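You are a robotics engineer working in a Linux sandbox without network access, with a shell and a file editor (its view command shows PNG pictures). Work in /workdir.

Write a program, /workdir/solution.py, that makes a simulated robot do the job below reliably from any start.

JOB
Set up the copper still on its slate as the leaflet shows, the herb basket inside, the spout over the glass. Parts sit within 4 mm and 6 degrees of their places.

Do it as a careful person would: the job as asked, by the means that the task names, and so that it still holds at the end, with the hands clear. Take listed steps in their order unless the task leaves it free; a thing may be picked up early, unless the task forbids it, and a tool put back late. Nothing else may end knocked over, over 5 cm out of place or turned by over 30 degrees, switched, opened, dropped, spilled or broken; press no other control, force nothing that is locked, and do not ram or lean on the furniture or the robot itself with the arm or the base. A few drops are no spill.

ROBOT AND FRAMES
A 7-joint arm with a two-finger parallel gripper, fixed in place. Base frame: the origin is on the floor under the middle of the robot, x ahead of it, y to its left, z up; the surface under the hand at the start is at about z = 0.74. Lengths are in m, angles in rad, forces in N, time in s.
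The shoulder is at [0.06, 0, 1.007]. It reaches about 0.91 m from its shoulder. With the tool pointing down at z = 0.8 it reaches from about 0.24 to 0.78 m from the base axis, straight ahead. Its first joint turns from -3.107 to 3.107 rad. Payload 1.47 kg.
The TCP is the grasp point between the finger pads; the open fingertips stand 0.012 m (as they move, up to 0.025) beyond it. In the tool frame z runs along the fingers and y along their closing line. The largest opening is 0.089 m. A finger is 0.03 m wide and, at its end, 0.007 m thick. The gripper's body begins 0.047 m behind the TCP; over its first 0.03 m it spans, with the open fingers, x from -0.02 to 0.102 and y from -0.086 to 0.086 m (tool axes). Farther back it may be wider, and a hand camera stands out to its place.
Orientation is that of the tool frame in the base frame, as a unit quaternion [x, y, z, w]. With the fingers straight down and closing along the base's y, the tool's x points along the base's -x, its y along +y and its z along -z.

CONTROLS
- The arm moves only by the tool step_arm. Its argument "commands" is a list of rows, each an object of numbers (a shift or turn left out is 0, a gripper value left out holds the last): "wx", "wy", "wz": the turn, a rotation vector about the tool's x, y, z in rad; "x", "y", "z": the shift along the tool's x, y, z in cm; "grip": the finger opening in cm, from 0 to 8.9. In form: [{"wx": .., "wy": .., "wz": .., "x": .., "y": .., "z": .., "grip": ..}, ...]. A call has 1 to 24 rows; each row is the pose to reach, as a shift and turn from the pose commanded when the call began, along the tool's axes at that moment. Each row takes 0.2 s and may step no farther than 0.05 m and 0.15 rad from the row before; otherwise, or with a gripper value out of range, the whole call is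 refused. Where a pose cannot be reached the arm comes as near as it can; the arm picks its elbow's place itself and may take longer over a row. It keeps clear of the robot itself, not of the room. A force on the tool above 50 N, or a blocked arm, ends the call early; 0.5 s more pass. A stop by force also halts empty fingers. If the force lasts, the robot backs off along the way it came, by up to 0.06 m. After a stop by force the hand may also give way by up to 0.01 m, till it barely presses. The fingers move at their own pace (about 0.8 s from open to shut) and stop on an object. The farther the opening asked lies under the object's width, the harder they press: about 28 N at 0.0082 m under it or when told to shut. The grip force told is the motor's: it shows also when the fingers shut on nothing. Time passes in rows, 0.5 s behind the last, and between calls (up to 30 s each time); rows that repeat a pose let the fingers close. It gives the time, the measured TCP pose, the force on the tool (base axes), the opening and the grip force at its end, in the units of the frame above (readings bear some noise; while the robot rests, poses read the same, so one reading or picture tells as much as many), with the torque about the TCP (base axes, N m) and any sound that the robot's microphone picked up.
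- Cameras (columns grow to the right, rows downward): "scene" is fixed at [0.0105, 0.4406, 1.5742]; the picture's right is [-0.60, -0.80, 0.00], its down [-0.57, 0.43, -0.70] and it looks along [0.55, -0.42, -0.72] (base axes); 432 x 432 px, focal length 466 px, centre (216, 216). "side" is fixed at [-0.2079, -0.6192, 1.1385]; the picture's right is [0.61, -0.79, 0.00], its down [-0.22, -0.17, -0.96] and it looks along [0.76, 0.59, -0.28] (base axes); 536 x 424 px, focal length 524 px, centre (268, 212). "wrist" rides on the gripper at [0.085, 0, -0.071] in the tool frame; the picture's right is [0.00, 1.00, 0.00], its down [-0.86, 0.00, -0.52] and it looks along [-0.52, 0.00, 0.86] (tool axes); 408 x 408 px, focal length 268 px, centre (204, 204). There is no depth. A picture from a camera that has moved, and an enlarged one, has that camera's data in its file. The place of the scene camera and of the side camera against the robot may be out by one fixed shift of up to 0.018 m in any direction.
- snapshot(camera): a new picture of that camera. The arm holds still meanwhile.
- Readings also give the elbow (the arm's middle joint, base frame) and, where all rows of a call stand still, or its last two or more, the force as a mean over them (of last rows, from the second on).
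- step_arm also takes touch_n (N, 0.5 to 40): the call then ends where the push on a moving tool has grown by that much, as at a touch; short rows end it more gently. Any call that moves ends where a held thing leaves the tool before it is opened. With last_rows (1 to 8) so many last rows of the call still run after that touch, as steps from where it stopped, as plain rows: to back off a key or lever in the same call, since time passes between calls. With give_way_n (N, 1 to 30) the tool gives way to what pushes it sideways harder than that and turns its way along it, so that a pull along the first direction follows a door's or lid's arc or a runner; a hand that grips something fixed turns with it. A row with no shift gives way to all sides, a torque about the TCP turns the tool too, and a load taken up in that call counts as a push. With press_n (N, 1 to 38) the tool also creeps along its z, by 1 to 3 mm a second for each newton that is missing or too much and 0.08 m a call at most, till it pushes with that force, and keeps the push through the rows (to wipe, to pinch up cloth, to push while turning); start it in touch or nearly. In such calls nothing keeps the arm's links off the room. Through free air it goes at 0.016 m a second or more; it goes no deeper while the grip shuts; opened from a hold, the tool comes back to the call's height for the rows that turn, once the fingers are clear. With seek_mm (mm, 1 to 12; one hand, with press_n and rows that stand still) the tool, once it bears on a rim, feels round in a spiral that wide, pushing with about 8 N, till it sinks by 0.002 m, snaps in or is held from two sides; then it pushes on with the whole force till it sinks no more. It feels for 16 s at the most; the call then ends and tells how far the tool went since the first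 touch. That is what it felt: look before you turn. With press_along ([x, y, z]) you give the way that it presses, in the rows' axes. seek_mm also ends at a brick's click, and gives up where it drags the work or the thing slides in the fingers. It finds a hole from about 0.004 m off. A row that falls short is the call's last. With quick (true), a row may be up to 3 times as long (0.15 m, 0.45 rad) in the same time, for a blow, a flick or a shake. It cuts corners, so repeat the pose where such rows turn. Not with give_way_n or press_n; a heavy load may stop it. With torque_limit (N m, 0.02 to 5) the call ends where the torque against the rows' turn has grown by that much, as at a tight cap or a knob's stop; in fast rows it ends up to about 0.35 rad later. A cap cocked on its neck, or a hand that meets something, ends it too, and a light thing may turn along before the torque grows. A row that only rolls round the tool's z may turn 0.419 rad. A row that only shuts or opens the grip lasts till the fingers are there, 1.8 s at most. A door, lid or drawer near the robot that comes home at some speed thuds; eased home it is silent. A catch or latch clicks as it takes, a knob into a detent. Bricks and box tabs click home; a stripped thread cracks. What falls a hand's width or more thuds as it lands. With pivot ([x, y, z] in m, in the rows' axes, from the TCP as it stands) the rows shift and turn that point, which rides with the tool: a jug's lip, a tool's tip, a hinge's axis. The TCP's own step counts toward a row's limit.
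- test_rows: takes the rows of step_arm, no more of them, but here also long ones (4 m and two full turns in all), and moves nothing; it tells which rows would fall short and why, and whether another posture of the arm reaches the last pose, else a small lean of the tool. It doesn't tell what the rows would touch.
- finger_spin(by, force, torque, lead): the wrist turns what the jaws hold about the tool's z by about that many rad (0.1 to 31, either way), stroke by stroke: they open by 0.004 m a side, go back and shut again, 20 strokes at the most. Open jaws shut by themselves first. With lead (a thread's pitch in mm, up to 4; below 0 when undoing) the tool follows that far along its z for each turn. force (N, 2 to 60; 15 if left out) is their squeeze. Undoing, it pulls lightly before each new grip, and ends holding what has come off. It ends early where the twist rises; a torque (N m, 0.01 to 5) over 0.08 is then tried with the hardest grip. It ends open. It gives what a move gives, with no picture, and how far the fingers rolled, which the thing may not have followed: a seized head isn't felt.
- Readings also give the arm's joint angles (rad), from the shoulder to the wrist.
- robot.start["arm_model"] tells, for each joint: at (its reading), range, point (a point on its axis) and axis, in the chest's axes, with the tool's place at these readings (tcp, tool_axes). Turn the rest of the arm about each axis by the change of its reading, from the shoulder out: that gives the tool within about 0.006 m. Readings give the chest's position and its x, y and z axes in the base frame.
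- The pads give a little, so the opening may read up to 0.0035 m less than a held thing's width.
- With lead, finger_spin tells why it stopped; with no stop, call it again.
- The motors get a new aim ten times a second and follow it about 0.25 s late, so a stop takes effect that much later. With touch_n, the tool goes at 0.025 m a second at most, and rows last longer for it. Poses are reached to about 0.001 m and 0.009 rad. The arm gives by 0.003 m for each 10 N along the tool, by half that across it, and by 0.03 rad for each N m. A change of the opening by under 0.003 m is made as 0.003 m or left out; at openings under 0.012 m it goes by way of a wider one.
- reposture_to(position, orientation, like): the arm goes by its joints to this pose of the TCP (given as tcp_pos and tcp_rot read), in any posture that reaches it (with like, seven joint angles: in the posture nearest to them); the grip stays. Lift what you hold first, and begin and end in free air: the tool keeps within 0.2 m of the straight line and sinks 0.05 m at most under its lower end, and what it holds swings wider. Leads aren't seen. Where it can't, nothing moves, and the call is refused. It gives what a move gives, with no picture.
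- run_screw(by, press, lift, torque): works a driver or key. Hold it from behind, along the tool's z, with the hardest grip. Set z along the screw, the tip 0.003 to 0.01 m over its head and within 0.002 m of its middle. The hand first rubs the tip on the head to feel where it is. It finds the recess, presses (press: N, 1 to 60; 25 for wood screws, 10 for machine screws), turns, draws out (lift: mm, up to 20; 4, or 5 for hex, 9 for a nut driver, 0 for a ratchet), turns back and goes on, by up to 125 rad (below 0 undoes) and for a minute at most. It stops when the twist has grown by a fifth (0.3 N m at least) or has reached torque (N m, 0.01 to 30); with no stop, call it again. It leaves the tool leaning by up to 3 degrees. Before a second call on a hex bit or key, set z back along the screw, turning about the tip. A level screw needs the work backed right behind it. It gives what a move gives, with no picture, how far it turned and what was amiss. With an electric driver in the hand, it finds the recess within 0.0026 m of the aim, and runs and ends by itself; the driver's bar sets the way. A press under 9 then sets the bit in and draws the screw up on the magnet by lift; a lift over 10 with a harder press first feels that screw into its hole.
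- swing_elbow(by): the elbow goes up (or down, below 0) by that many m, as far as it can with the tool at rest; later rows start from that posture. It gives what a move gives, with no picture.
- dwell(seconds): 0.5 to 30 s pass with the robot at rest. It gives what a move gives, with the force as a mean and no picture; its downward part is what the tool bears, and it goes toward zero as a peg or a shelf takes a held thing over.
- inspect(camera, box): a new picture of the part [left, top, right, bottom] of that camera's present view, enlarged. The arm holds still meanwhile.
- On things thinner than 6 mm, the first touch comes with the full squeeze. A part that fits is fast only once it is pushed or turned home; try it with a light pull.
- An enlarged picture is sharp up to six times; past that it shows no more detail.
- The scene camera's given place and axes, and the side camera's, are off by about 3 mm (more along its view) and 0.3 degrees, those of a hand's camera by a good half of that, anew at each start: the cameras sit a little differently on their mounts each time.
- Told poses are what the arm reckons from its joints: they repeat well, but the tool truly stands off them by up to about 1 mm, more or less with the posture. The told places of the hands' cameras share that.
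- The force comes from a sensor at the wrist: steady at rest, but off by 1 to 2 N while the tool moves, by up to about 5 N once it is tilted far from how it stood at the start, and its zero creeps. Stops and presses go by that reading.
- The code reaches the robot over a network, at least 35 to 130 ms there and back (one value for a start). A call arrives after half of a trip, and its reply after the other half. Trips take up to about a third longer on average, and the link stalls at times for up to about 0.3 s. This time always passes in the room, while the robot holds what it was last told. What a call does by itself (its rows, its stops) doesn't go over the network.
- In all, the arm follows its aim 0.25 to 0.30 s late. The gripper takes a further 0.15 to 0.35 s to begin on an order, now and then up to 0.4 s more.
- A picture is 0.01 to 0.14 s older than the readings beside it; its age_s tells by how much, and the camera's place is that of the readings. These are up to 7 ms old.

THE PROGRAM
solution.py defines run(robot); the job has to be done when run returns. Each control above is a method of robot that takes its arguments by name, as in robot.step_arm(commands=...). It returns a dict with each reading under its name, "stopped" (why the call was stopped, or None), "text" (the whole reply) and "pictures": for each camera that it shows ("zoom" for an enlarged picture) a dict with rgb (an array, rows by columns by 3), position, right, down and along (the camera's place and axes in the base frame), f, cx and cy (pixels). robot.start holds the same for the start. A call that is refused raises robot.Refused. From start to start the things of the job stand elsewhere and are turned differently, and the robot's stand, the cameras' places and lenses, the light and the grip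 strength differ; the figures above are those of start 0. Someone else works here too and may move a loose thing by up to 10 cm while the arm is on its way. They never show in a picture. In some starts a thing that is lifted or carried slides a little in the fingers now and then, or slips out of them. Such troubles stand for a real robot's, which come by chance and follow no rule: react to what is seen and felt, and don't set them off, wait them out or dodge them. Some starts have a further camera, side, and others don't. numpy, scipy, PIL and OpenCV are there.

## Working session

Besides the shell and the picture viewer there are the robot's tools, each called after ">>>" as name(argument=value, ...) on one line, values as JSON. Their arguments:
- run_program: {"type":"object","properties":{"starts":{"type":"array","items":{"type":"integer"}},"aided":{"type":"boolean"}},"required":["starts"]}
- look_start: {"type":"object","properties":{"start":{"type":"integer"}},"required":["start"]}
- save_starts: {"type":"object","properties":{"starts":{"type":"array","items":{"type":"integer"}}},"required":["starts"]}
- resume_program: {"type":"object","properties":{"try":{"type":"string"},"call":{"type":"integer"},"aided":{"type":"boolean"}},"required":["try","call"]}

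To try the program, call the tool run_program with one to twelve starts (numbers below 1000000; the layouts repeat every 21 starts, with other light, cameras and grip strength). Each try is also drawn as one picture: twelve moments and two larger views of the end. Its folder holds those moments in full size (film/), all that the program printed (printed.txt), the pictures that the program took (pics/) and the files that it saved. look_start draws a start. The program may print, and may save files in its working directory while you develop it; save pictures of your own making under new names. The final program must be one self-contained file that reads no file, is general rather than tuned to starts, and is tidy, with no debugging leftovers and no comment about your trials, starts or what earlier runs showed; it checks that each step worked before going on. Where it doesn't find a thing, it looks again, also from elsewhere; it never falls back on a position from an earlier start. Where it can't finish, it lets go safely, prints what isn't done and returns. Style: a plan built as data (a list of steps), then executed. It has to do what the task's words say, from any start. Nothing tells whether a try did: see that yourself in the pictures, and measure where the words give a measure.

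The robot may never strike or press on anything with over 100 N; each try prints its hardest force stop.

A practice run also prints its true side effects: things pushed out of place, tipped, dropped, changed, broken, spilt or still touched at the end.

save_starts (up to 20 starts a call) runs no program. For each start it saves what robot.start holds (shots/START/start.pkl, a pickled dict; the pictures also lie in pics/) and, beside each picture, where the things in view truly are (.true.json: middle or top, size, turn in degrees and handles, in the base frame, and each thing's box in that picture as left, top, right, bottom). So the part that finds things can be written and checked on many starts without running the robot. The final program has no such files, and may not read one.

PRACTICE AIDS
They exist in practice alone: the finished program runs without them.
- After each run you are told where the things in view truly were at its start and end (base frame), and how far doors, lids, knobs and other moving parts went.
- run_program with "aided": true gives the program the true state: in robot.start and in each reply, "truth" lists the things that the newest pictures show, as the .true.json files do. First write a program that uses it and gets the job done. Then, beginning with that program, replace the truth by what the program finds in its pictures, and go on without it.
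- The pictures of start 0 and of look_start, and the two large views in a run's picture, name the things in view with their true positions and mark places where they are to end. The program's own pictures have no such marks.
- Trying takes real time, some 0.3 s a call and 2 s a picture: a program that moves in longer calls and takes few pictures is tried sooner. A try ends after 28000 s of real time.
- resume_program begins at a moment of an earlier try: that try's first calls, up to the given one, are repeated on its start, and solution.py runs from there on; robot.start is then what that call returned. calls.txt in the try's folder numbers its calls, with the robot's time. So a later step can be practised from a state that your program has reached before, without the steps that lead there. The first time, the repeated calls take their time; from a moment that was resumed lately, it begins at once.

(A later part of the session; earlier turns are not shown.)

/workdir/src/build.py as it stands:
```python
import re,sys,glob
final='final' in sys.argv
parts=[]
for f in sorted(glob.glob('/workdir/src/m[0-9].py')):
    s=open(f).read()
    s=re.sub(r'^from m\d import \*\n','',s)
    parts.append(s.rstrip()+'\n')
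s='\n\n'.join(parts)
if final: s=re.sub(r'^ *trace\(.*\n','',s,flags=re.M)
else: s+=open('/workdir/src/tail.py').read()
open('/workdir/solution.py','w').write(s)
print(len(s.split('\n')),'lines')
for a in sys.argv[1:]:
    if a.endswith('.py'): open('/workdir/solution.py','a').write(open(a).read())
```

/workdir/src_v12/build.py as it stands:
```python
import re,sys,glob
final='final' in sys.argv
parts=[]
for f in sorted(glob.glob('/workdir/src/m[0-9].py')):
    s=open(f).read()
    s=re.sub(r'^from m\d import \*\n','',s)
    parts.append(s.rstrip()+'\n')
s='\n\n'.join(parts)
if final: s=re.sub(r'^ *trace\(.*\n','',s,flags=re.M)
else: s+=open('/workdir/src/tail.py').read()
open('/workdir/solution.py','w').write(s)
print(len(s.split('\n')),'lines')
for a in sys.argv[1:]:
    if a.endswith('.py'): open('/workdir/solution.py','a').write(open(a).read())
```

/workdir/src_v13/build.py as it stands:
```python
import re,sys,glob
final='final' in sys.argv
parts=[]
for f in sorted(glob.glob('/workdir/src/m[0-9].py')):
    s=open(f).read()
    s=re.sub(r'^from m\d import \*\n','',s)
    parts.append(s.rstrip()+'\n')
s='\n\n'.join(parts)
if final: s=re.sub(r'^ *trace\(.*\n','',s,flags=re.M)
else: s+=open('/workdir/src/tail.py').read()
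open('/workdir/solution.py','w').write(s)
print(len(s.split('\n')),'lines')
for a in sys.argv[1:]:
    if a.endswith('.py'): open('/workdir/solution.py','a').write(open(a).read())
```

>>> run_program(starts=[21,27,28,32,33,34,35,36,37,38], aided=true)

```text
start 21: the program ran to its end; ended at 501 s after 333 calls; force stops 0; side effects: none; picture: runs/019_start21/film.png
truly, at the start (base frame, m): spirit burner middle [0.679, -0.042, 0.759], turned 141.0 degrees; collecting glass middle [0.654, 0.032, 0.762], turned 6.0 degrees; iron trivet middle [0.549, 0.267, 0.768], turned -89.0 degrees; copper boiler middle [0.712, 0.326, 0.779], turned 48.0 degrees; herb basket middle [0.686, 0.181, 0.767], turned 105.0 degrees; onion dome middle [0.459, -0.399, 0.776], turned -54.0 degrees; cooling pot middle [0.357, 0.009, 0.787], turned 173.0 degrees; swan neck pipe middle [0.716, -0.198, 0.803], turned -87.0 degrees; thermometer middle [0.598, -0.389, 0.756], turned 26.0 degrees; slate still base middle [0.55, 0.0, 0.778], turned -90.0 degrees; pipe holder middle [0.717, -0.223, 0.774], turned -87.0 degrees
truly, at the end (base frame, m): spirit burner middle [0.55, 0.08, 0.777], turned 170.0 degrees; collecting glass middle [0.55, -0.106, 0.78], turned -54.0 degrees; iron trivet middle [0.553, 0.081, 0.786], turned -90.0 degrees; copper boiler middle [0.551, 0.08, 0.841], turned 33.0 degrees; herb basket middle [0.551, 0.081, 0.873], turned 105.0 degrees; onion dome middle [0.55, 0.08, 0.904], turned 6.0 degrees; cooling pot middle [0.55, -0.059, 0.855], turned -91.0 degrees; swan neck pipe middle [0.55, 0.019, 0.936], turned -90.0 degrees; thermometer middle [0.55, 0.079, 0.98], turned -90.0 degrees; slate still base middle [0.55, 0.0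, 0.778], turned -90.0 degrees
calls 334 cpu 75 sim 501

start 27: the program ran to its end; ended at 569 s after 376 calls; force stops 0; side effects: none; picture: runs/019_start27/film.png
truly, at the start (base frame, m): spirit burner middle [0.436, 0.312, 0.759], turned -24.0 degrees; collecting glass middle [0.532, -0.287, 0.762], turned -169.0 degrees; iron trivet middle [0.597, 0.201, 0.768], turned -138.0 degrees; copper boiler middle [0.399, 0.134, 0.779], turned 180.0 degrees; herb basket middle [0.688, 0.061, 0.767], turned -100.0 degrees; onion dome middle [0.601, -0.524, 0.776], turned 166.0 degrees; cooling pot middle [0.405, -0.438, 0.787], turned -163.0 degrees; swan neck pipe middle [0.69, -0.218, 0.803], turned -91.0 degrees; thermometer middle [0.5, -0.381, 0.756], turned -80.0 degrees; slate still base middle [0.55, -0.05, 0.778], turned -90.0 degrees
truly, at the end (base frame, m): spirit burner middle [0.549, 0.03, 0.777], turned -85.0 degrees; collecting glass middle [0.55, -0.155, 0.78], turned 160.0 degrees; iron trivet middle [0.549, 0.027, 0.786], turned 150.0 degrees; copper boiler middle [0.55, 0.031, 0.841], turned 168.0 degrees; herb basket middle [0.549, 0.031, 0.873], turned -100.0 degrees; onion dome middle [0.549, 0.031, 0.904], turned -145.0 degrees; cooling pot middle [0.55, -0.108, 0.855], turned -90.0 degrees; swan neck pipe middle [0.55, -0.029, 0.936], turned -90.0 degrees; thermometer middle [0.55, 0.031, 0.98], turned -92.0 degrees; slate still base middle [0.55, -0.05, 0.778], turned -90.0 degrees
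boiler stopped in row 3: the held thing left the tool; the commande
calls 377 cpu 83 sim 570

start 28: the program ran to its end; ended at 631 s after 394 calls; force stops 0; side effects: none; picture: runs/019_start28/film.png
truly, at the start (base frame, m): spirit burner middle [0.742, 0.202, 0.759], turned -155.0 degrees; collecting glass middle [0.728, 0.053, 0.762], turned -62.0 degrees; iron trivet middle [0.467, 0.332, 0.768], turned -178.0 degrees; copper boiler middle [0.692, 0.344, 0.779], turned 157.0 degrees; herb basket middle [0.574, 0.399, 0.767], turned 34.0 degrees; onion dome middle [0.64, -0.39, 0.776], turned 117.0 degrees; cooling pot middle [0.405, -0.212, 0.787], turned 81.0 degrees; swan neck pipe middle [0.694, -0.194, 0.803], turned -71.0 degrees; thermometer middle [0.48, -0.113, 0.756], turned 19.0 degrees; slate still base middle [0.6, 0.05, 0.778], turned -90.0 degrees
truly, at the end (base frame, m): spirit burner middle [0.6, 0.13, 0.777], turned -170.0 degrees; collecting glass middle [0.6, -0.055, 0.78], turned -122.0 degrees; iron trivet middle [0.599, 0.127, 0.786], turned 150.0 degrees; copper boiler middle [0.6, 0.13, 0.841], turned 142.0 degrees; herb basket middle [0.599, 0.13, 0.873], turned 47.0 degrees; onion dome middle [0.6, 0.129, 0.904], turned 159.0 degrees; cooling pot middle [0.6, -0.008, 0.855], turned -89.0 degrees; swan neck pipe middle [0.6, 0.07, 0.936], turned -90.0 degrees; thermometer middle [0.6, 0.13, 0.98], turned -91.0 degrees; slate still base middle [0.6, 0.05, 0.778], turned -90.0 degrees
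basket stopped in row 15: the held thing left the tool; the command
calls 395 cpu 89 sim 631

start 32: the program ran to its end; ended at 614 s after 374 calls; force stops 0; side effects: none; picture: runs/019_start32/film.png
truly, at the start (base frame, m): spirit burner middle [0.646, 0.246, 0.759], turned 160.0 degrees; collecting glass middle [0.391, 0.022, 0.762], turned -159.0 degrees; iron trivet middle [0.336, 0.418, 0.768], turned 142.0 degrees; copper boiler middle [0.541, 0.275, 0.779], turned -15.0 degrees; herb basket middle [0.65, 0.388, 0.767], turned 102.0 degrees; onion dome middle [0.36, -0.203, 0.776], turned 167.0 degrees; cooling pot middle [0.573, -0.183, 0.787], turned 162.0 degrees; swan neck pipe middle [0.695, -0.233, 0.803], turned -90.0 degrees; thermometer middle [0.478, -0.304, 0.756], turned -52.0 degrees; slate still base middle [0.55, 0.05, 0.778], turned -90.0 degrees
truly, at the end (base frame, m): spirit burner middle [0.55, 0.13, 0.777], turned 144.0 degrees; collecting glass middle [0.551, -0.056, 0.78], turned 142.0 degrees; iron trivet middle [0.549, 0.127, 0.786], turned 150.0 degrees; copper boiler middle [0.55, 0.131, 0.841], turned -30.0 degrees; herb basket middle [0.549, 0.131, 0.873], turned 88.0 degrees; onion dome middle [0.55, 0.13, 0.904], turned -150.0 degrees; cooling pot middle [0.55, -0.009, 0.855], turned -90.0 degrees; swan neck pipe middle [0.549, 0.07, 0.936], turned -90.0 degrees; thermometer middle [0.549, 0.13, 0.98], turned -91.0 degrees; slate still base middle [0.55, 0.05, 0.778], turned -90.0 degrees
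pot stopped in row 4: the held thing left the tool; the commande
calls 375 cpu 96 sim 614

start 33: the program ran to its end; ended at 577 s after 372 calls; force stops 0; side effects: none; picture: runs/019_start33/film.png
truly, at the start (base frame, m): spirit burner middle [0.715, 0.094, 0.759], turned 58.0 degrees; collecting glass middle [0.569, -0.391, 0.762], turned 127.0 degrees; iron trivet middle [0.453, 0.495, 0.768], turned -171.0 degrees; copper boiler middle [0.539, 0.314, 0.779], turned -115.0 degrees; herb basket middle [0.666, 0.305, 0.767], turned 69.0 degrees; onion dome middle [0.698, -0.341, 0.776], turned -90.0 degrees; cooling pot middle [0.552, -0.25, 0.787], turned 96.0 degrees; swan neck pipe middle [0.704, -0.114, 0.803], turned -88.0 degrees; thermometer middle [0.568, -0.136, 0.756], turned -178.0 degrees; slate still base middle [0.55, 0.05, 0.778], turned -90.0 degrees
truly, at the end (base frame, m): spirit burner middle [0.55, 0.13, 0.777], turned 20.0 degrees; collecting glass middle [0.55, -0.055, 0.78], turned 112.0 degrees; iron trivet middle [0.548, 0.128, 0.786], turned 150.0 degrees; copper boiler middle [0.549, 0.13, 0.841], turned -130.0 degrees; herb basket middle [0.549, 0.13, 0.873], turned 55.0 degrees; onion dome middle [0.549, 0.13, 0.904], turned -45.0 degrees; cooling pot middle [0.55, -0.008, 0.855], turned -89.0 degrees; swan neck pipe middle [0.55, 0.07, 0.936], turned -90.0 degrees; thermometer middle [0.549, 0.131, 0.98], turned -90.0 degrees; slate still base middle [0.55, 0.05, 0.778], turned -90.0 degrees
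burner stopped in row 4: the held thing left the tool; the commande
calls 373 cpu 79 sim 576

start 34: the program ran to its end; ended at 562 s after 373 calls; force stops 0; side effects: none; picture: runs/019_start34/film.png
truly, at the start (base frame, m): spirit burner middle [0.695, 0.164, 0.759], turned -45.0 degrees; collecting glass middle [0.706, -0.005, 0.762], turned -132.0 degrees; iron trivet middle [0.454, 0.284, 0.768], turned -112.0 degrees; copper boiler middle [0.646, 0.292, 0.779], turned -81.0 degrees; herb basket middle [0.623, 0.42, 0.767], turned 97.0 degrees; onion dome middle [0.463, -0.232, 0.776], turned 15.0 degrees; cooling pot middle [0.388, -0.037, 0.787], turned -132.0 degrees; swan neck pipe middle [0.578, -0.244, 0.803], turned -72.0 degrees; thermometer middle [0.718, -0.179, 0.756], turned -81.0 degrees; slate still base middle [0.55, 0.05, 0.778], turned -90.0 degrees
truly, at the end (base frame, m): spirit burner middle [0.55, 0.13, 0.777], turned -44.0 degrees; collecting glass middle [0.55, -0.055, 0.78], turned 168.0 degrees; iron trivet middle [0.554, 0.13, 0.786], turned -90.0 degrees; copper boiler middle [0.55, 0.131, 0.841], turned -96.0 degrees; herb basket middle [0.55, 0.13, 0.873], turned 82.0 degrees; onion dome middle [0.549, 0.131, 0.904], turned 60.0 degrees; cooling pot middle [0.55, -0.008, 0.855], turned -91.0 degrees; swan neck pipe middle [0.55, 0.07, 0.936], turned -90.0 degrees; thermometer middle [0.549, 0.13, 0.98], turned -91.0 degrees; slate still base middle [0.55, 0.05, 0.778], turned -90.0 degrees
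basket the basket is not between the fingers
calls 374 cpu 88 sim 562

start 35: the program ran to its end; ended at 581 s after 372 calls; force stops 0; side effects: none; picture: runs/019_start35/film.png
truly, at the start (base frame, m): spirit burner middle [0.466, 0.25, 0.759], turned 39.0 degrees; collecting glass middle [0.778, -0.464, 0.762], turned 6.0 degrees; iron trivet middle [0.58, 0.347, 0.768], turned -95.0 degrees; copper boiler middle [0.612, 0.185, 0.779], turned -87.0 degrees; herb basket middle [0.781, 0.228, 0.767], turned -44.0 degrees; onion dome middle [0.462, -0.437, 0.776], turned -168.0 degrees; cooling pot middle [0.4, -0.24, 0.787], turned -61.0 degrees; swan neck pipe middle [0.657, -0.345, 0.803], turned -89.0 degrees; thermometer middle [0.583, -0.473, 0.756], turned 15.0 degrees; pipe holder middle [0.658, -0.37, 0.774], turned -89.0 degrees; slate still base middle [0.55, -0.05, 0.778], turned -90.0 degrees
truly, at the end (base frame, m): spirit burner middle [0.55, 0.03, 0.777], turned 24.0 degrees; collecting glass middle [0.55, -0.156, 0.78], turned -17.0 degrees; iron trivet middle [0.554, 0.03, 0.786], turned -90.0 degrees; copper boiler middle [0.55, 0.03, 0.841], turned -102.0 degrees; herb basket middle [0.55, 0.03, 0.873], turned -59.0 degrees; onion dome middle [0.55, 0.03, 0.904], turned -123.0 degrees; cooling pot middle [0.551, -0.108, 0.855], turned -90.0 degrees; swan neck pipe middle [0.55, -0.03, 0.936], turned -89.0 degrees; thermometer middle [0.55, 0.031, 0.98], turned -90.0 degrees; slate still base middle [0.55, -0.05, 0.778], turned -90.0 degrees
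glass the glass is not between the fingers
calls 373 cpu 80 sim 581

start 36: the program ran to its end; ended at 521 s after 338 calls; force stops 0; side effects: none; picture: runs/019_start36/film.png
truly, at the start (base frame, m): spirit burner middle [0.74, 0.201, 0.759], turned 41.0 degrees; collecting glass middle [0.578, -0.24, 0.762], turned 111.0 degrees; iron trivet middle [0.505, 0.357, 0.768], turned -163.0 degrees; copper boiler middle [0.766, 0.335, 0.779], turned -32.0 degrees; herb basket middle [0.623, 0.42, 0.767], turned 142.0 degrees; onion dome middle [0.538, -0.359, 0.776], turned 25.0 degrees; cooling pot middle [0.732, 0.032, 0.787], turned 172.0 degrees; swan neck pipe middle [0.739, -0.22, 0.803], turned -96.0 degrees; thermometer middle [0.714, -0.093, 0.756], turned 8.0 degrees; slate still base middle [0.6, 0.05, 0.778], turned -90.0 degrees
truly, at the end (base frame, m): spirit burner middle [0.601, 0.131, 0.777], turned 42.0 degrees; collecting glass middle [0.6, -0.055, 0.78], turned 82.0 degrees; iron trivet middle [0.598, 0.128, 0.786], turned 150.0 degrees; copper boiler middle [0.6, 0.13, 0.841], turned -48.0 degrees; herb basket middle [0.6, 0.13, 0.873], turned 127.0 degrees; onion dome middle [0.6, 0.13, 0.904], turned 70.0 degrees; cooling pot middle [0.6, -0.008, 0.855], turned -91.0 degrees; swan neck pipe middle [0.6, 0.07, 0.936], turned -90.0 degrees; thermometer middle [0.6, 0.131, 0.98], turned -91.0 degrees; slate still base middle [0.6, 0.05, 0.778], turned -90.0 degrees
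calls 339 cpu 73 sim 520

start 37: the program ran to its end; ended at 496 s after 331 calls; force stops 0; side effects: none; picture: runs/019_start37/film.png
truly, at the start (base frame, m): spirit burner middle [0.671, 0.227, 0.759], turned -165.0 degrees; collecting glass middle [0.688, 0.125, 0.762], turned -100.0 degrees; iron trivet middle [0.356, 0.447, 0.768], turned -137.0 degrees; copper boiler middle [0.637, 0.374, 0.779], turned 62.0 degrees; herb basket middle [0.51, 0.494, 0.767], turned -107.0 degrees; onion dome middle [0.389, -0.122, 0.776], turned 43.0 degrees; cooling pot middle [0.555, -0.359, 0.787], turned -78.0 degrees; swan neck pipe middle [0.658, -0.152, 0.803], turned -109.0 degrees; thermometer middle [0.71, -0.356, 0.756], turned 154.0 degrees; slate still base middle [0.55, 0.1, 0.778], turned -90.0 degrees
truly, at the end (base frame, m): spirit burner middle [0.55, 0.18, 0.777], turned -165.0 degrees; collecting glass middle [0.551, -0.005, 0.78], turned -174.0 degrees; iron trivet middle [0.548, 0.177, 0.786], turned 150.0 degrees; copper boiler middle [0.549, 0.18, 0.841], turned 47.0 degrees; herb basket middle [0.548, 0.18, 0.873], turned -138.0 degrees; onion dome middle [0.549, 0.181, 0.904], turned 72.0 degrees; cooling pot middle [0.55, 0.043, 0.855], turned -89.0 degrees; swan neck pipe middle [0.549, 0.121, 0.936], turned -90.0 degrees; thermometer middle [0.549, 0.181, 0.98], turned -90.0 degrees; slate still base middle [0.55, 0.1, 0.778], turned -90.0 degrees
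calls 332 cpu 70 sim 496

start 38: the program ran to its end; ended at 603 s after 372 calls; force stops 0; side effects: none; picture: runs/019_start38/film.png
truly, at the start (base frame, m): spirit burner middle [0.68, 0.096, 0.759], turned 37.0 degrees; collecting glass middle [0.743, -0.184, 0.762], turned 85.0 degrees; iron trivet middle [0.363, 0.296, 0.768], turned -113.0 degrees; copper boiler middle [0.708, 0.469, 0.779], turned -180.0 degrees; herb basket middle [0.673, 0.192, 0.767], turned 173.0 degrees; onion dome middle [0.334, 0.032, 0.776], turned -171.0 degrees; cooling pot middle [0.847, -0.182, 0.787], turned 8.0 degrees; swan neck pipe middle [0.657, -0.2, 0.803], turned -108.0 degrees; thermometer middle [0.603, -0.376, 0.756], turned -161.0 degrees; slate still base middle [0.55, 0.05, 0.778], turned -90.0 degrees; copper still leaflet middle [0.842, 0.09, 0.873], turned -88.0 degrees
truly, at the end (base frame, m): spirit burner middle [0.55, 0.13, 0.777], turned 37.0 degrees; collecting glass middle [0.551, -0.056, 0.78], turned 37.0 degrees; iron trivet middle [0.553, 0.13, 0.786], turned -90.0 degrees; copper boiler middle [0.55, 0.13, 0.841], turned 165.0 degrees; herb basket middle [0.55, 0.13, 0.873], turned 172.0 degrees; onion dome middle [0.55, 0.13, 0.904], turned -155.0 degrees; cooling pot middle [0.55, -0.008, 0.855], turned -89.0 degrees; swan neck pipe middle [0.55, 0.07, 0.936], turned -90.0 degrees; thermometer middle [0.55, 0.131, 0.98], turned -91.0 degrees; slate still base middle [0.55, 0.05, 0.778], turned -90.0 degrees
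glass stopped in row 11: the force on the tool changed by as much 
calls 373 cpu 80 sim 603
```

```bash
cd /workdir/src && python brief.py 19_34 19_35 19_38 19_27 19_32 | cut -c1-190; grep -n -B4 -A1 MISHAP ../runs/019_start38/trace.txt | cut -c1-260
```

```text
== 019_start34
110 measure trivet 0.78 d [-0.17 0.61 0. ] r [0. 0. 0.12] err [-3.72 4.68 0. ] yaw 0.5 tilt 0.0/0
117 measure trivet 0.70 d [0.24 0.05 0. ] r [0. 0. 0.03] err [-3.47 4.73 0. ] yaw 0.5 tilt 0.0/0
121 load trivet 0.75 d [-0.21 -0.09 0.35] r [ 0.01 -0.05 -0.01] err [-2.99 5.01 -0.76] yaw 0.5 tilt 0.1/0
126 load trivet 0.70 d [ 0.11 -0.02 -0.06] r [-0.05 0.1 -0.02] err [-4.59 2.77 -0.39] yaw 0.1 tilt 0.2/0
129 load trivet 0.68 d [ 0.03 0.01 -0.03] r [ 0.01 0.01 -0.03] err [-4.97 2.89 0.14] yaw 0.0 tilt 0.2/0
137 measure trivet 0.70 d [ 0.61 -0.56 0. ] r [ 0. 0. -0.07] err [-4.77 2.78 0. ] yaw 0.1 tilt 0.0/0
160 measure trivet 0.77 d [0.37 0.33 0. ] r [0. 0. 0.02] err [-4.97 3.12 0. ] yaw 0.1 tilt 0.0/0
179 measure basket 0.10 d [-1.88 -1.16 0. ] r [0. 0. 0.] err [-41.59 79.61 0.4 ] yaw -0.0 tilt 0.0/0
181 MISHAP basket 0.00 the basket is not between the fingers tcp [623.5 420. 875.7] w 24.4 true [0.663, 0.339, 0.767] 0
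205 find basket 0.35 err [0.25 0.27 0.23] yaw 0.0 tilt 0/0
217 gripped basket 12.00 station [29.38 0.69 0.81 2.56 0.08 -0.14]
== 019_start35
86 measure glass 0.20 d [-2.68 -1.87 0. ] r [ 0. 0. -0.] err [74.99 39.48 -0.13] yaw 0.0 tilt 0.0/0
88 MISHAP glass 0.00 the glass is not between the fingers tcp [ 730.6 -436. 844.2] w 54.4 true [0.7, -0.505, 0.762] 0
112 find glass 0.40 err [-0.37 0.22 0.29] yaw -0.0 tilt 0/0
124 gripped glass 41.60 station [-38.27 0.81 0.8 -3.85 -2.41 -30.23]
149 measure trivet 0.79 d [1.11 0.34 0. ] r [0. 0. 0.02] err [-4.08 2.82 0. ] yaw 0.2 tilt 0.0/0
154 measure trivet 0.73 d [ 0.25 -0.27 0. ] r [ 0. 0. -0.08] err [-3.82 2.55 0. ] yaw 0.1 tilt 0.0/0
158 load trivet 0.73 d [-0.3 0.1 0.03] r [ 0.01 0.01 -0.01] err [-3.91 2.94 0.17] yaw 0.1 tilt 0.1/0
163 load trivet 0.69 d [-0.06 -0.01 0.02] r [ 0.05 -0.09 0.02] err [-4.29 2.82 -0.25] yaw 0.2 tilt 0.4/0
166 load trivet 0.67 d [ 0.05 -0. -0.03] r [0.02 0.03 0.01] err [-4.15 2.47 -0.4 ] yaw 0.2 tilt 0.2/0
174 measure trivet 0.67 d [0.76 0.2 0. ] r [0. 0. 0.08] err [-4.68 3.05 0. ] yaw 0.2 tilt 0.0/0
197 measure trivet 0.73 d [-0.05 0.02 0. ] r [ 0. 0. -0.01] err [-4.83 3. 0. ] yaw 0.2 tilt 0.0/0
== 019_start38
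83 MISHAP glass 0.00 stopped in row 11: the force on the tool changed by as much as was asked; the commanded pose now lies on the row's line, as far along as the tool got tcp 
107 find glass 0.48 err [1.14 1.17 0.49] yaw 0.0 tilt 0/0
119 gripped glass 41.30 station [-19.07 0.72 0.79 4.24 0.93 -15.3 ]
142 measure trivet 0.73 d [0.28 0.15 0. ] r [0. 0. 0.14] err [-5.23 0.92 0. ] yaw -0.3 tilt 0.0/0
149 measure trivet 0.56 d [0.3 0.08 0. ] r [ 0. 0. -0.05] err [-4.93 1. 0. ] yaw -0.3 tilt 0.0/0
153 load trivet 0.73 d [-0.39 0.09 0.81] r [-0.09 -0.09 -0.08] err [-5.1 0.52 -0.71] yaw -0.2 tilt 0.1/0
158 load trivet 0.66 d [ 0.21 -0.03 -0.1 ] r [-0.06 0.13 -0.07] err [-4.35 -1.99 -0.92] yaw 0.0 tilt 0.0/0
161 load trivet 0.64 d [ 0. -0.03 -0.03] r [ 0.02 -0. 0.02] err [-4.27 -1.68 -0.08] yaw -0.0 tilt 0.0/0
169 measure trivet 0.63 d [0.47 0.01 0. ] r [ 0. 0. -0.14] err [-4.19 -1.73 0. ] yaw -0.1 tilt 0.0/0
181 gripped boiler 49.60 station [ 35.92 0.8 0.84 -5.31 -2.89 -29.74]
192 measure trivet 0.00 d [0. 0. 0.] r [0. 0. 0.] err [-3.9 -1.59 0. ] yaw -0.2 tilt 0.0/0
281 gripped pot 56.00 station [-13.32 0.79 0.82 36.84 17.89 -24. ]
== 019_start27
110 measure trivet 0.78 d [ 1.65 -0.18 0. ] r [ 0. 0. -0.34] err [-0.12 4.91 0. ] yaw -0.4 tilt 0.0/0
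117 measure trivet 0.67 d [0.26 0.49 0. ] r [ 0. 0. -0.08] err [0.14 5.41 0. ] yaw -0.5 tilt 0.0/0
121 load trivet 0.72 d [-0.29 0.48 0.39] r [ 0.05 -0.03 0.07] err [-0.55 5.71 0.11] yaw -0.5 tilt 0.2/0
126 load trivet 0.70 d [-0.05 -0.03 0.03] r [ 0.05 -0.09 -0.01] err [ 5.05 2.54 -0.42] yaw -0.2 tilt 0.2/0
129 load trivet 0.67 d [ 0.02 0.03 -0.01] r [-0.02 0.01 -0. ] err [ 5.17 1.88 -0.2 ] yaw -0.2 tilt 0.3/0
137 measure trivet 0.68 d [0.42 0.24 0. ] r [ 0. 0. -0.04] err [4.93 2.65 0. ] yaw -0.3 tilt 0.0/0
STOP 153 step_arm stopped in row 3: the held thing left the tool
153 MISHAP boiler 0.00 stopped in row 3: the held thing left the tool tcp [399.5 131.9 927.3] w 38.0 true [0.407, 0.136, 0.779] 0
177 find boiler 0.37 err [ 0.03 -0.46 0.06] yaw 0.0 tilt 0/0
189 gripped boiler 49.20 station [21.32 0.37 0.83 -7.19 0.11 -0.03]
200 measure trivet 0.80 d [ 0.26 -0.05 0. ] r [ 0. 0. -0.02] err [4.94 2.88 0. ] yaw -0.2 tilt 0.0/0
== 019_start32
110 measure trivet 0.76 d [0.69 0.98 0. ] r [ 0. 0. -0.08] err [1.2 5.14 0. ] yaw 0.6 tilt 0.0/0
117 measure trivet 0.62 d [0.28 0.16 0. ] r [ 0. 0. -0.08] err [1.49 5.3 0. ] yaw 0.5 tilt 0.0/0
121 load trivet 0.75 d [-0.19 0.19 0.45] r [ 0.08 0.02 -0.06] err [ 1.2 5.67 -0.44] yaw 0.6 tilt 0.1/0
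126 load trivet 0.70 d [ 0.1 -0.05 -0.08] r [ 0.04 0.02 -0.01] err [ 0.5 5.07 -0.68] yaw 0.0 tilt 0.3/0
129 load trivet 0.69 d [-0.07 0.06 0.02] r [-0.07 -0.04 0.01] err [0.03 5.48 0.11] yaw -0.0 tilt 0.1/0
137 measure trivet 0.67 d [ 0.62 -0.5 0. ] r [ 0. 0. -0.34] err [0.13 5.62 0. ] yaw -0.1 tilt 0.0/0
160 measure trivet 0.77 d [-0.04 -0.43 0. ] r [0. 0. 0.] err [-0.08 5.5 0. ] yaw -0.1 tilt 0.0/0
STOP 247 step_arm stopped in row 4: the held thing left the tool
247 MISHAP pot 0.00 stopped in row 4: the held thing left the tool tcp [ 590.2 -188.4 841.8] w 44.5 true [0.569, -0.179, 0.787] 0
272 find pot 0.30 err [0.24 0.24 0.13] yaw -0.8 tilt 0/0
285 gripped pot 55.10 station [ -19.14 0.56 0.82 -127.03 -0.07 0.09]
25- 68 measure   slate        0.66 d [ 0.09 -0.15  0.  ] r [ 0.  0. -0.] err [0.72 0.91 0.5 ] yaw 0.0 tilt 0.0/0
26- 72 lowered   burner       -0.45 stopped in row 12: the force on the tool changed b
27- 76 measure   burner       0.82 d [ 0.19 -0.26  0.  ] r [ 0.  0. -0.] err [ 0.87  0.65 -0.5 ] yaw 0.0 tilt 0.0/0
28- 79 measure   glass        0.91 d [ 0.41 -0.29  0.  ] r [0. 0. 0.] err [ 0.68  0.94 -0.13] yaw 0.0 tilt 0.0/0
29: 83 MISHAP    glass        0.00 stopped in row 11: the force on the tool changed by as much as was asked; the commanded pose now lies on the row's line, as far along as the tool got tcp [ 743.4 -184.2  861.6] w 51.5 true [0.732, -0.234, 0.762] 0
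30- 97 seek      glass        0.00 true [ 732. -234.  762.] 0 0.10 [ 740. -232.] 0.01 [ 788. -232.]
```

```bash
cd /workdir/src && sed -i "s/^_DROP = .*/_DROP = 'basket thermometer dome'.split()/" h_drop.py && python build.py h_drop.py
```

```text
1820 lines
```

>>> run_program(starts=[21,27,14,16,3,5,8,12], aided=true)

```text
start 21: the program ran to its end; ended at 798 s after 432 calls; force stops 0; side effects: none; picture: runs/020_start21/film.png
truly, at the start (base frame, m): spirit burner middle [0.679, -0.042, 0.759], turned 141.0 degrees; collecting glass middle [0.654, 0.032, 0.762], turned 6.0 degrees; iron trivet middle [0.549, 0.267, 0.768], turned -89.0 degrees; copper boiler middle [0.712, 0.326, 0.779], turned 48.0 degrees; herb basket middle [0.686, 0.181, 0.767], turned 105.0 degrees; onion dome middle [0.459, -0.399, 0.776], turned -54.0 degrees; cooling pot middle [0.357, 0.009, 0.787], turned 173.0 degrees; swan neck pipe middle [0.716, -0.198, 0.803], turned -87.0 degrees; thermometer middle [0.598, -0.389, 0.756], turned 26.0 degrees; slate still base middle [0.55, 0.0, 0.778], turned -90.0 degrees; pipe holder middle [0.717, -0.223, 0.774], turned -87.0 degrees
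truly, at the end (base frame, m): spirit burner middle [0.55, 0.08, 0.777], turned 171.0 degrees; collecting glass middle [0.549, -0.106, 0.78], turned -54.0 degrees; iron trivet middle [0.553, 0.08, 0.786], turned -90.0 degrees; copper boiler middle [0.55, 0.08, 0.841], turned 34.0 degrees; herb basket middle [0.55, 0.081, 0.873], turned -40.0 degrees; onion dome middle [0.463, -0.174, 0.767], turned -33.0 degrees; cooling pot middle [0.357, 0.009, 0.787], turned 173.0 degrees; swan neck pipe middle [0.716, -0.198, 0.803], turned -87.0 degrees; thermometer middle [0.598, -0.389, 0.756], turned 26.0 degrees; slate still base middle [0.55, 0.0, 0.778], turned -90.0 degrees
basket DROPPED at 50 deg, 22 mm
dome DROPPED at 39 deg, 17 mm
dome the dome is not where it was
dome the dome is not where it was
dome the dome is not where it was
dome the dome is not where it was
dome the dome is not where it was
Stopped: the dome would not go to its seat.
Not done: dome on the boiler.
Not done: cooling pot in its stand, spout over the glass.
Not done: pipe in dome and pot.
Not done: thermometer in the pipe.
calls 433 cpu 138 sim 798

start 27: the program ran to its end; ended at 875 s after 411 calls; force stops 0; side effects: none; picture: runs/020_start27/film.png
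truly, at the start (base frame, m): spirit burner middle [0.436, 0.312, 0.759], turned -24.0 degrees; collecting glass middle [0.532, -0.287, 0.762], turned -169.0 degrees; iron trivet middle [0.597, 0.201, 0.768], turned -138.0 degrees; copper boiler middle [0.399, 0.134, 0.779], turned 180.0 degrees; herb basket middle [0.688, 0.061, 0.767], turned -100.0 degrees; onion dome middle [0.601, -0.524, 0.776], turned 166.0 degrees; cooling pot middle [0.405, -0.438, 0.787], turned -163.0 degrees; swan neck pipe middle [0.69, -0.218, 0.803], turned -91.0 degrees; thermometer middle [0.5, -0.381, 0.756], turned -80.0 degrees; slate still base middle [0.55, -0.05, 0.778], turned -90.0 degrees
truly, at the end (base frame, m): spirit burner middle [0.55, 0.03, 0.777], turned -55.0 degrees; collecting glass middle [0.55, -0.155, 0.78], turned 160.0 degrees; iron trivet middle [0.549, 0.027, 0.786], turned 150.0 degrees; copper boiler middle [0.551, 0.03, 0.841], turned 165.0 degrees; herb basket middle [0.551, 0.031, 0.873], turned 174.0 degrees; onion dome middle [0.78, -0.57, 0.768], turned 45.0 degrees; cooling pot middle [0.405, -0.438, 0.787], turned -163.0 degrees; swan neck pipe middle [0.69, -0.218, 0.803], turned -91.0 degrees; thermometer middle [0.5, -0.381, 0.756], turned -80.0 degrees; slate still base middle [0.55, -0.05, 0.778], turned -90.0 degrees
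trivet stopped in row 6: the held thing left the tool; the commande
basket DROPPED at 59 deg, 20 mm
dome DROPPED at 59 deg, 27 mm
dome there is no way to take the dome
dome there is no way to take the dome
dome there is no way to take the dome
dome there is no way to take the dome
dome there is no way to take the dome
Stopped: the dome would not go to its seat.
Not done: dome on the boiler.
Not done: cooling pot in its stand, spout over the glass.
Not done: pipe in dome and pot.
Not done: thermometer in the pipe.
calls 412 cpu 592 sim 876

start 14: the program ran to its end; ended at 990 s after 554 calls; force stops 0; side effects: none; picture: runs/020_start14/film.png
truly, at the start (base frame, m): spirit burner middle [0.466, 0.25, 0.759], turned 39.0 degrees; collecting glass middle [0.778, -0.464, 0.762], turned 6.0 degrees; iron trivet middle [0.58, 0.347, 0.768], turned -95.0 degrees; copper boiler middle [0.612, 0.185, 0.779], turned -87.0 degrees; herb basket middle [0.781, 0.228, 0.767], turned -44.0 degrees; onion dome middle [0.462, -0.437, 0.776], turned -168.0 degrees; cooling pot middle [0.4, -0.24, 0.787], turned -61.0 degrees; swan neck pipe middle [0.657, -0.345, 0.803], turned -89.0 degrees; thermometer middle [0.583, -0.473, 0.756], turned 15.0 degrees; slate still base middle [0.55, -0.05, 0.778], turned -90.0 degrees
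truly, at the end (base frame, m): spirit burner middle [0.551, 0.03, 0.777], turned 24.0 degrees; collecting glass middle [0.55, -0.156, 0.78], turned -53.0 degrees; iron trivet middle [0.553, 0.031, 0.786], turned -90.0 degrees; copper boiler middle [0.55, 0.03, 0.841], turned -103.0 degrees; herb basket middle [0.551, 0.03, 0.873], turned -56.0 degrees; onion dome middle [0.55, 0.03, 0.904], turned -124.0 degrees; cooling pot middle [0.55, -0.109, 0.855], turned -89.0 degrees; swan neck pipe middle [0.549, -0.03, 0.936], turned -90.0 degrees; thermometer middle [0.549, 0.029, 0.98], turned -88.0 degrees; slate still base middle [0.55, -0.05, 0.778], turned -90.0 degrees
basket DROPPED at 52 deg, 24 mm
dome DROPPED at 35 deg, 2 mm
thermometer DROPPED at 47 deg, 5 mm
thermometer stopped in row 1: the arm was blocked; the commanded pose is
calls 555 cpu 160 sim 990

start 16: the program ran to its end; ended at 935 s after 565 calls; force stops 0; side effects: none; picture: runs/020_start16/film.png
truly, at the start (base frame, m): spirit burner middle [0.671, 0.227, 0.759], turned -165.0 degrees; collecting glass middle [0.688, 0.125, 0.762], turned -100.0 degrees; iron trivet middle [0.356, 0.447, 0.768], turned -137.0 degrees; copper boiler middle [0.637, 0.374, 0.779], turned 62.0 degrees; herb basket middle [0.51, 0.494, 0.767], turned -107.0 degrees; onion dome middle [0.389, -0.122, 0.776], turned 43.0 degrees; cooling pot middle [0.555, -0.36, 0.787], turned -78.0 degrees; swan neck pipe middle [0.658, -0.153, 0.803], turned -109.0 degrees; thermometer middle [0.71, -0.356, 0.756], turned 154.0 degrees; pipe holder middle [0.65, -0.176, 0.774], turned -109.0 degrees; slate still base middle [0.55, 0.1, 0.778], turned -90.0 degrees
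truly, at the end (base frame, m): spirit burner middle [0.55, 0.18, 0.777], turned -164.0 degrees; collecting glass middle [0.55, -0.005, 0.78], turned -166.0 degrees; iron trivet middle [0.549, 0.177, 0.786], turned 150.0 degrees; copper boiler middle [0.551, 0.18, 0.841], turned 47.0 degrees; herb basket middle [0.551, 0.179, 0.873], turned -153.0 degrees; onion dome middle [0.551, 0.18, 0.904], turned -112.0 degrees; cooling pot middle [0.55, 0.042, 0.855], turned -90.0 degrees; swan neck pipe middle [0.55, 0.12, 0.936], turned -90.0 degrees; thermometer middle [0.55, 0.18, 0.98], turned -90.0 degrees; slate still base middle [0.55, 0.1, 0.778], turned -90.0 degrees
glass the glass is not between the fingers
basket DROPPED at 47 deg, 21 mm
dome DROPPED at 53 deg, 16 mm
thermometer DROPPED at 49 deg, 10 mm
calls 566 cpu 136 sim 935

start 3: the program ran to its end; ended at 1066 s after 621 calls; force stops 0; side effects: none; picture: runs/020_start3/film.png
truly, at the start (base frame, m): spirit burner middle [0.696, 0.203, 0.759], turned 155.0 degrees; collecting glass middle [0.566, -0.296, 0.762], turned 84.0 degrees; iron trivet middle [0.429, 0.422, 0.768], turned -102.0 degrees; copper boiler middle [0.721, 0.479, 0.779], turned -116.0 degrees; herb basket middle [0.617, 0.34, 0.767], turned -151.0 degrees; onion dome middle [0.49, -0.188, 0.776], turned 178.0 degrees; cooling pot middle [0.35, 0.012, 0.787], turned -79.0 degrees; swan neck pipe middle [0.67, -0.052, 0.803], turned -95.0 degrees; thermometer middle [0.586, -0.094, 0.756], turned -91.0 degrees
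truly, at the end (base frame, m): spirit burner middle [0.549, 0.18, 0.777], turned 155.0 degrees; collecting glass middle [0.55, -0.006, 0.78], turned 54.0 degrees; iron trivet middle [0.553, 0.181, 0.786], turned -90.0 degrees; copper boiler middle [0.55, 0.18, 0.841], turned -131.0 degrees; herb basket middle [0.55, 0.181, 0.873], turned -164.0 degrees; onion dome middle [0.55, 0.181, 0.904], turned 34.0 degrees; cooling pot middle [0.55, 0.042, 0.855], turned -89.0 degrees; swan neck pipe middle [0.549, 0.12, 0.936], turned -90.0 degrees; thermometer middle [0.549, 0.18, 0.98], turned -90.0 degrees; slate still base middle [0.55, 0.1, 0.778], turned -90.0 degrees
basket DROPPED at 52 deg, 30 mm
dome DROPPED at 36 deg, 7 mm
dome the dome is not where it was
pipe stopped in row 4: the held thing left the tool; the commande
thermometer DROPPED at 37 deg, 27 mm
calls 622 cpu 177 sim 1066

start 5: the program ran to its end; ended at 1829 s after 773 calls; force stops 0; side effects: hs head on the floor; picture: runs/020_start5/film.png
truly, at the start (base frame, m): spirit burner middle [0.446, 0.296, 0.759], turned 65.0 degrees; collecting glass middle [0.763, -0.208, 0.762], turned -150.0 degrees; iron trivet middle [0.437, 0.449, 0.768], turned 79.0 degrees; copper boiler middle [0.682, 0.301, 0.779], turned 98.0 degrees; herb basket middle [0.653, 0.455, 0.767], turned 110.0 degrees; onion dome middle [0.567, -0.389, 0.776], turned 54.0 degrees; cooling pot middle [0.415, -0.127, 0.787], turned -162.0 degrees; swan neck pipe middle [0.669, -0.11, 0.803], turned -89.0 degrees; thermometer middle [0.539, -0.297, 0.756], turned 179.0 degrees; slate still base middle [0.55, 0.1, 0.778], turned -90.0 degrees; pipe holder middle [0.67, -0.135, 0.774], turned -89.0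 degrees
truly, at the end (base frame, m): spirit burner middle [0.55, 0.18, 0.777], turned 50.0 degrees; collecting glass middle [0.55, -0.006, 0.78], turned 164.0 degrees; iron trivet middle [0.548, 0.183, 0.786], turned 30.0 degrees; copper boiler middle [0.55, 0.181, 0.841], turned 82.0 degrees; herb basket middle [0.549, 0.18, 0.873], turned 105.0 degrees; onion dome middle [0.504, -0.366, 0.028], turned -123.0 degrees; cooling pot middle [0.415, -0.127, 0.787], turned -162.0 degrees; swan neck pipe middle [0.669, -0.11, 0.803], turned -89.0 degrees; thermometer middle [0.539, -0.297, 0.756], turned 179.0 degrees; slate still base middle [0.55, 0.1, 0.778], turned -90.0 degrees
trivet stopped in row 5: the held thing left the tool; the commande
trivet stopped in row 24: the held thing left the tool; the command
basket DROPPED at 45 deg, 3 mm
dome DROPPED at 50 deg, 14 mm
dome the dome is nowhere to be seen
dome the dome is nowhere to be seen
dome the dome is nowhere to be seen
dome the dome is nowhere to be seen
dome the dome is nowhere to be seen
Stopped: the dome would not go to its seat.
Not done: dome on the boiler.
Not done: cooling pot in its stand, spout over the glass.
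Not done: pipe in dome and pot.
Not done: thermometer in the pipe.
calls 774 cpu 549 sim 1829

start 8: the program ran to its end; ended at 927 s after 539 calls; force stops 0; side effects: none; picture: runs/020_start8/film.png
truly, at the start (base frame, m): spirit burner middle [0.642, 0.369, 0.759], turned 155.0 degrees; collecting glass middle [0.676, -0.008, 0.762], turned 26.0 degrees; iron trivet middle [0.501, 0.416, 0.768], turned 140.0 degrees; copper boiler middle [0.386, 0.255, 0.779], turned 68.0 degrees; herb basket middle [0.658, 0.275, 0.767], turned 4.0 degrees; onion dome middle [0.671, -0.403, 0.776], turned 87.0 degrees; cooling pot middle [0.474, -0.186, 0.787], turned -119.0 degrees; swan neck pipe middle [0.679, -0.185, 0.803], turned -90.0 degrees; thermometer middle [0.621, -0.29, 0.756], turned 115.0 degrees; slate still base middle [0.55, 0.05, 0.778], turned -90.0 degrees
truly, at the end (base frame, m): spirit burner middle [0.55, 0.131, 0.777], turned 139.0 degrees; collecting glass middle [0.55, -0.055, 0.78], turned -34.0 degrees; iron trivet middle [0.548, 0.128, 0.786], turned 150.0 degrees; copper boiler middle [0.549, 0.13, 0.841], turned 38.0 degrees; herb basket middle [0.549, 0.13, 0.873], turned -28.0 degrees; onion dome middle [0.549, 0.13, 0.904], turned 127.0 degrees; cooling pot middle [0.549, -0.008, 0.855], turned -89.0 degrees; swan neck pipe middle [0.549, 0.071, 0.936], turned -90.0 degrees; thermometer middle [0.55, 0.13, 0.98], turned -91.0 degrees; slate still base middle [0.55, 0.05, 0.778], turned -90.0 degrees
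basket DROPPED at 52 deg, 4 mm
dome DROPPED at 49 deg, 16 mm
thermometer DROPPED at 41 deg, 1 mm
calls 540 cpu 170 sim 927

start 12: the program ran to its end; ended at 965 s after 576 calls; force stops 0; side effects: none; picture: runs/020_start12/film.png
truly, at the start (base frame, m): spirit burner middle [0.715, 0.094, 0.759], turned 58.0 degrees; collecting glass middle [0.569, -0.391, 0.762], turned 127.0 degrees; iron trivet middle [0.453, 0.495, 0.768], turned -171.0 degrees; copper boiler middle [0.539, 0.314, 0.779], turned -115.0 degrees; herb basket middle [0.666, 0.305, 0.767], turned 69.0 degrees; onion dome middle [0.698, -0.341, 0.776], turned -90.0 degrees; cooling pot middle [0.552, -0.25, 0.787], turned 96.0 degrees; swan neck pipe middle [0.704, -0.114, 0.803], turned -88.0 degrees; thermometer middle [0.568, -0.136, 0.756], turned -178.0 degrees; slate still base middle [0.55, 0.05, 0.778], turned -90.0 degrees; pipe holder middle [0.705, -0.139, 0.774], turned -88.0 degrees
truly, at the end (base frame, m): spirit burner middle [0.55, 0.13, 0.777], turned 28.0 degrees; collecting glass middle [0.549, -0.055, 0.78], turned 113.0 degrees; iron trivet middle [0.548, 0.128, 0.786], turned 150.0 degrees; copper boiler middle [0.55, 0.131, 0.841], turned -130.0 degrees; herb basket middle [0.55, 0.131, 0.873], turned 165.0 degrees; onion dome middle [0.549, 0.131, 0.904], turned 4.0 degrees; cooling pot middle [0.55, -0.008, 0.855], turned -90.0 degrees; swan neck pipe middle [0.55, 0.071, 0.936], turned -90.0 degrees; thermometer middle [0.549, 0.13, 0.98], turned -91.0 degrees; slate still base middle [0.55, 0.05, 0.778], turned -90.0 degrees
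basket DROPPED at 60 deg, 14 mm
dome DROPPED at 44 deg, 19 mm
thermometer DROPPED at 52 deg, 8 mm
calls 577 cpu 154 sim 965
```

```bash
cd /workdir/src && sed -n '/DROPPED at 39/,$p' ../runs/020_start21/trace.txt | sed 's/  */ /g' | cut -c1-210 | head -32; grep -B3 -A3 "blocked" ../runs/020_start14/trace.txt | sed 's/  */ /g'| cut -c1-220
```

```text
283 MISHAP dome 0.00 DROPPED at 39 deg, 17 mm tcp [ 459.8 -399.1 904.3] w 0.0 true [0.463, -0.174, 0.767] 122
297 seek dome 0.00 true [ 463. -174. 767.] 122 0.07 [ 468. -172.] 0.00 [ 468. -104.]
307 study dome 0.00 true [ 463. -174. 767.] 122 [ 468. -172. 760.]
307 find dome 0.34 all [0.34 0. 0.1 0. 0. 0.11 0. 0.11] leans [122, 114, 139, 152, 179, 109, 152, 150] err [-0.15 0.27 -0.48] yaw 0.0 tilt 122/122
312 measure dome 0.37 d [-3.43 -1.31 0. ] r [0. 0. 0.44] err [-3.46 -1.24 1.61] yaw 0.0 tilt 121.8/122
312 MISHAP dome 0.00 the dome is not where it was tcp [ 409.8 -204.2 825.1] w 82.8 true [0.463, -0.174, 0.767] 122
327 seek dome 0.00 true [ 463. -174. 767.] 122 0.23 [ 464. -172.] 0.02 [ 532. -172.] 1.00 [ 462.85 -173.73]
336 study dome 0.00 true [ 463. -174. 767.] 122 [ 462.85 -173.73 768.61]
336 find dome 0.35 all [0.35 0.35 0.11 0.11 0. 0.1 0. 0.11 0.34] leans [122, 122, 148, 148, 159, 149, 111, 114, 122] err [-0.05 0.07 -0.45] yaw 0.0 tilt 122/122
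341 measure dome 0.37 d [-3.35 -1.69 0. ] r [ 0. 0. -0.05] err [-3.41 -1.6 1.65] yaw -0.0 tilt 121.7/122
341 MISHAP dome 0.00 the dome is not where it was tcp [ 408.7 -204.3 825.3] w 82.8 true [0.463, -0.174, 0.767] 122
356 seek dome 0.00 true [ 463. -174. 767.] 122 0.23 [ 464. -172.] 0.02 [ 532. -172.] 1.00 [ 462.95 -173.93]
365 study dome 0.00 true [ 463. -174. 767.] 122 [ 462.95 -173.93 768.65]
365 find dome 0.35 all [0.35 0.35 0.1 0. 0.09 0. 0.1 0.1 0.11] leans [122, 122, 136, 152, 127, 107, 136, 148, 112] err [-0.1 0.02 -0.73] yaw -0.0 tilt 122/122
370 measure dome 0.37 d [-4.72 -1.01 0. ] r [0. 0. 0.94] err [-4.57 -1.43 1.59] yaw 0.0 tilt 121.9/122
370 MISHAP dome 0.00 the dome is not where it was tcp [ 408.6 -204.4 824.9] w 84.0 true [0.463, -0.174, 0.767] 122
385 seek dome 0.00 true [ 463. -174. 767.] 122 0.24 [ 464. -172.] 0.02 [ 532. -172.] 1.00 [ 462.9 -173.98] 1.00 [549.6 80.46]
394 study dome 0.00 true [ 463. -174. 767.] 122 [ 462.9 -173.98 768.59]
394 find dome 0.34 all [0.34 0.34 0.09 0.09 0.11 0.1 0.11 0.34 0.11] leans [122, 122, 139, 139, 148, 148, 148, 122, 114] err [ 0.09 0.21 -0.56] yaw 0.0 tilt 122/122
399 measure dome 0.37 d [-4.84 -1.29 0. ] r [0. 0. 0.84] err [-4.52 -1.47 1.63] yaw -0.0 tilt 121.7/122
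399 MISHAP dome 0.00 the dome is not where it was tcp [ 409.4 -204.4 825.1] w 84.0 true [0.463, -0.174, 0.767] 122
414 seek dome 0.00 true [ 463. -174. 767.] 122 0.23 [ 464. -172.] 0.02 [ 532. -172.] 1.00 [ 463.09 -173.79]
423 study dome 0.00 true [ 463. -174. 767.] 122 [ 463.09 -173.79 768.63]
423 find dome 0.33 all [0.33 0.33 0.1 0. 0. 0. 0.07 0.11 0.11] leans [122, 122, 143, 153, 166, 152, 110, 140, 111] err [-0.13 0.19 -0.26] yaw -0.0 tilt 122/122
428 measure dome 0.37 d [-4. -1.9 0. ] r [0. 0. 0.12] err [-4.1 -1.77 1.63] yaw 0.0 tilt 121.8/122
428 MISHAP dome 0.00 the dome is not where it was tcp [ 408.4 -204. 825.4] w 84.0 true [0.463, -0.174, 0.767] 122
436 study thermometer 0.00 true [ 637. -521. 756.] 180 [ 628. -516. 760.]
436 find thermometer 0.27 all [0.27 0. 0. 0. 0. 0. 0. 0. ] leans [180, 9, 27, 47, 58, 25, 7, 18] err [-0.04 0.66 -0.43] yaw 177.0 tilt 180/180
440 measure thermometer 0.76 d [-0.49 -0.64 0. ] r [ 0. 0. -0.03] err [-0.53 0.02 0.08] yaw 177.0 tilt 179.7/180
 STOP 441 step_arm stopped in row 1: the arm was blocked; the commanded pose is now the measured one
443 MISHAP thermometer 0.00 stopped in row 1: the arm was blocked; the commanded pose is now the measured one tcp [ 553.7 -507.9 799. ] w 17.6 true [0.637, -0.521, 0.756] 180
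444 unwind slate 0.00 [-1.93 1.8 1.28 1.7 -0.93 0.02 -0.92]
460 seek thermometer 0.00 true [ 637. -521. 756.] 180 0.04 [ 628. -520.] 0.01 [ 628. -488.] 1.00 [ 636.47 -520.98]
470 study thermometer 0.00 true [ 637. -521. 756.] 180 [ 636.47 -520.98 756.08]
```

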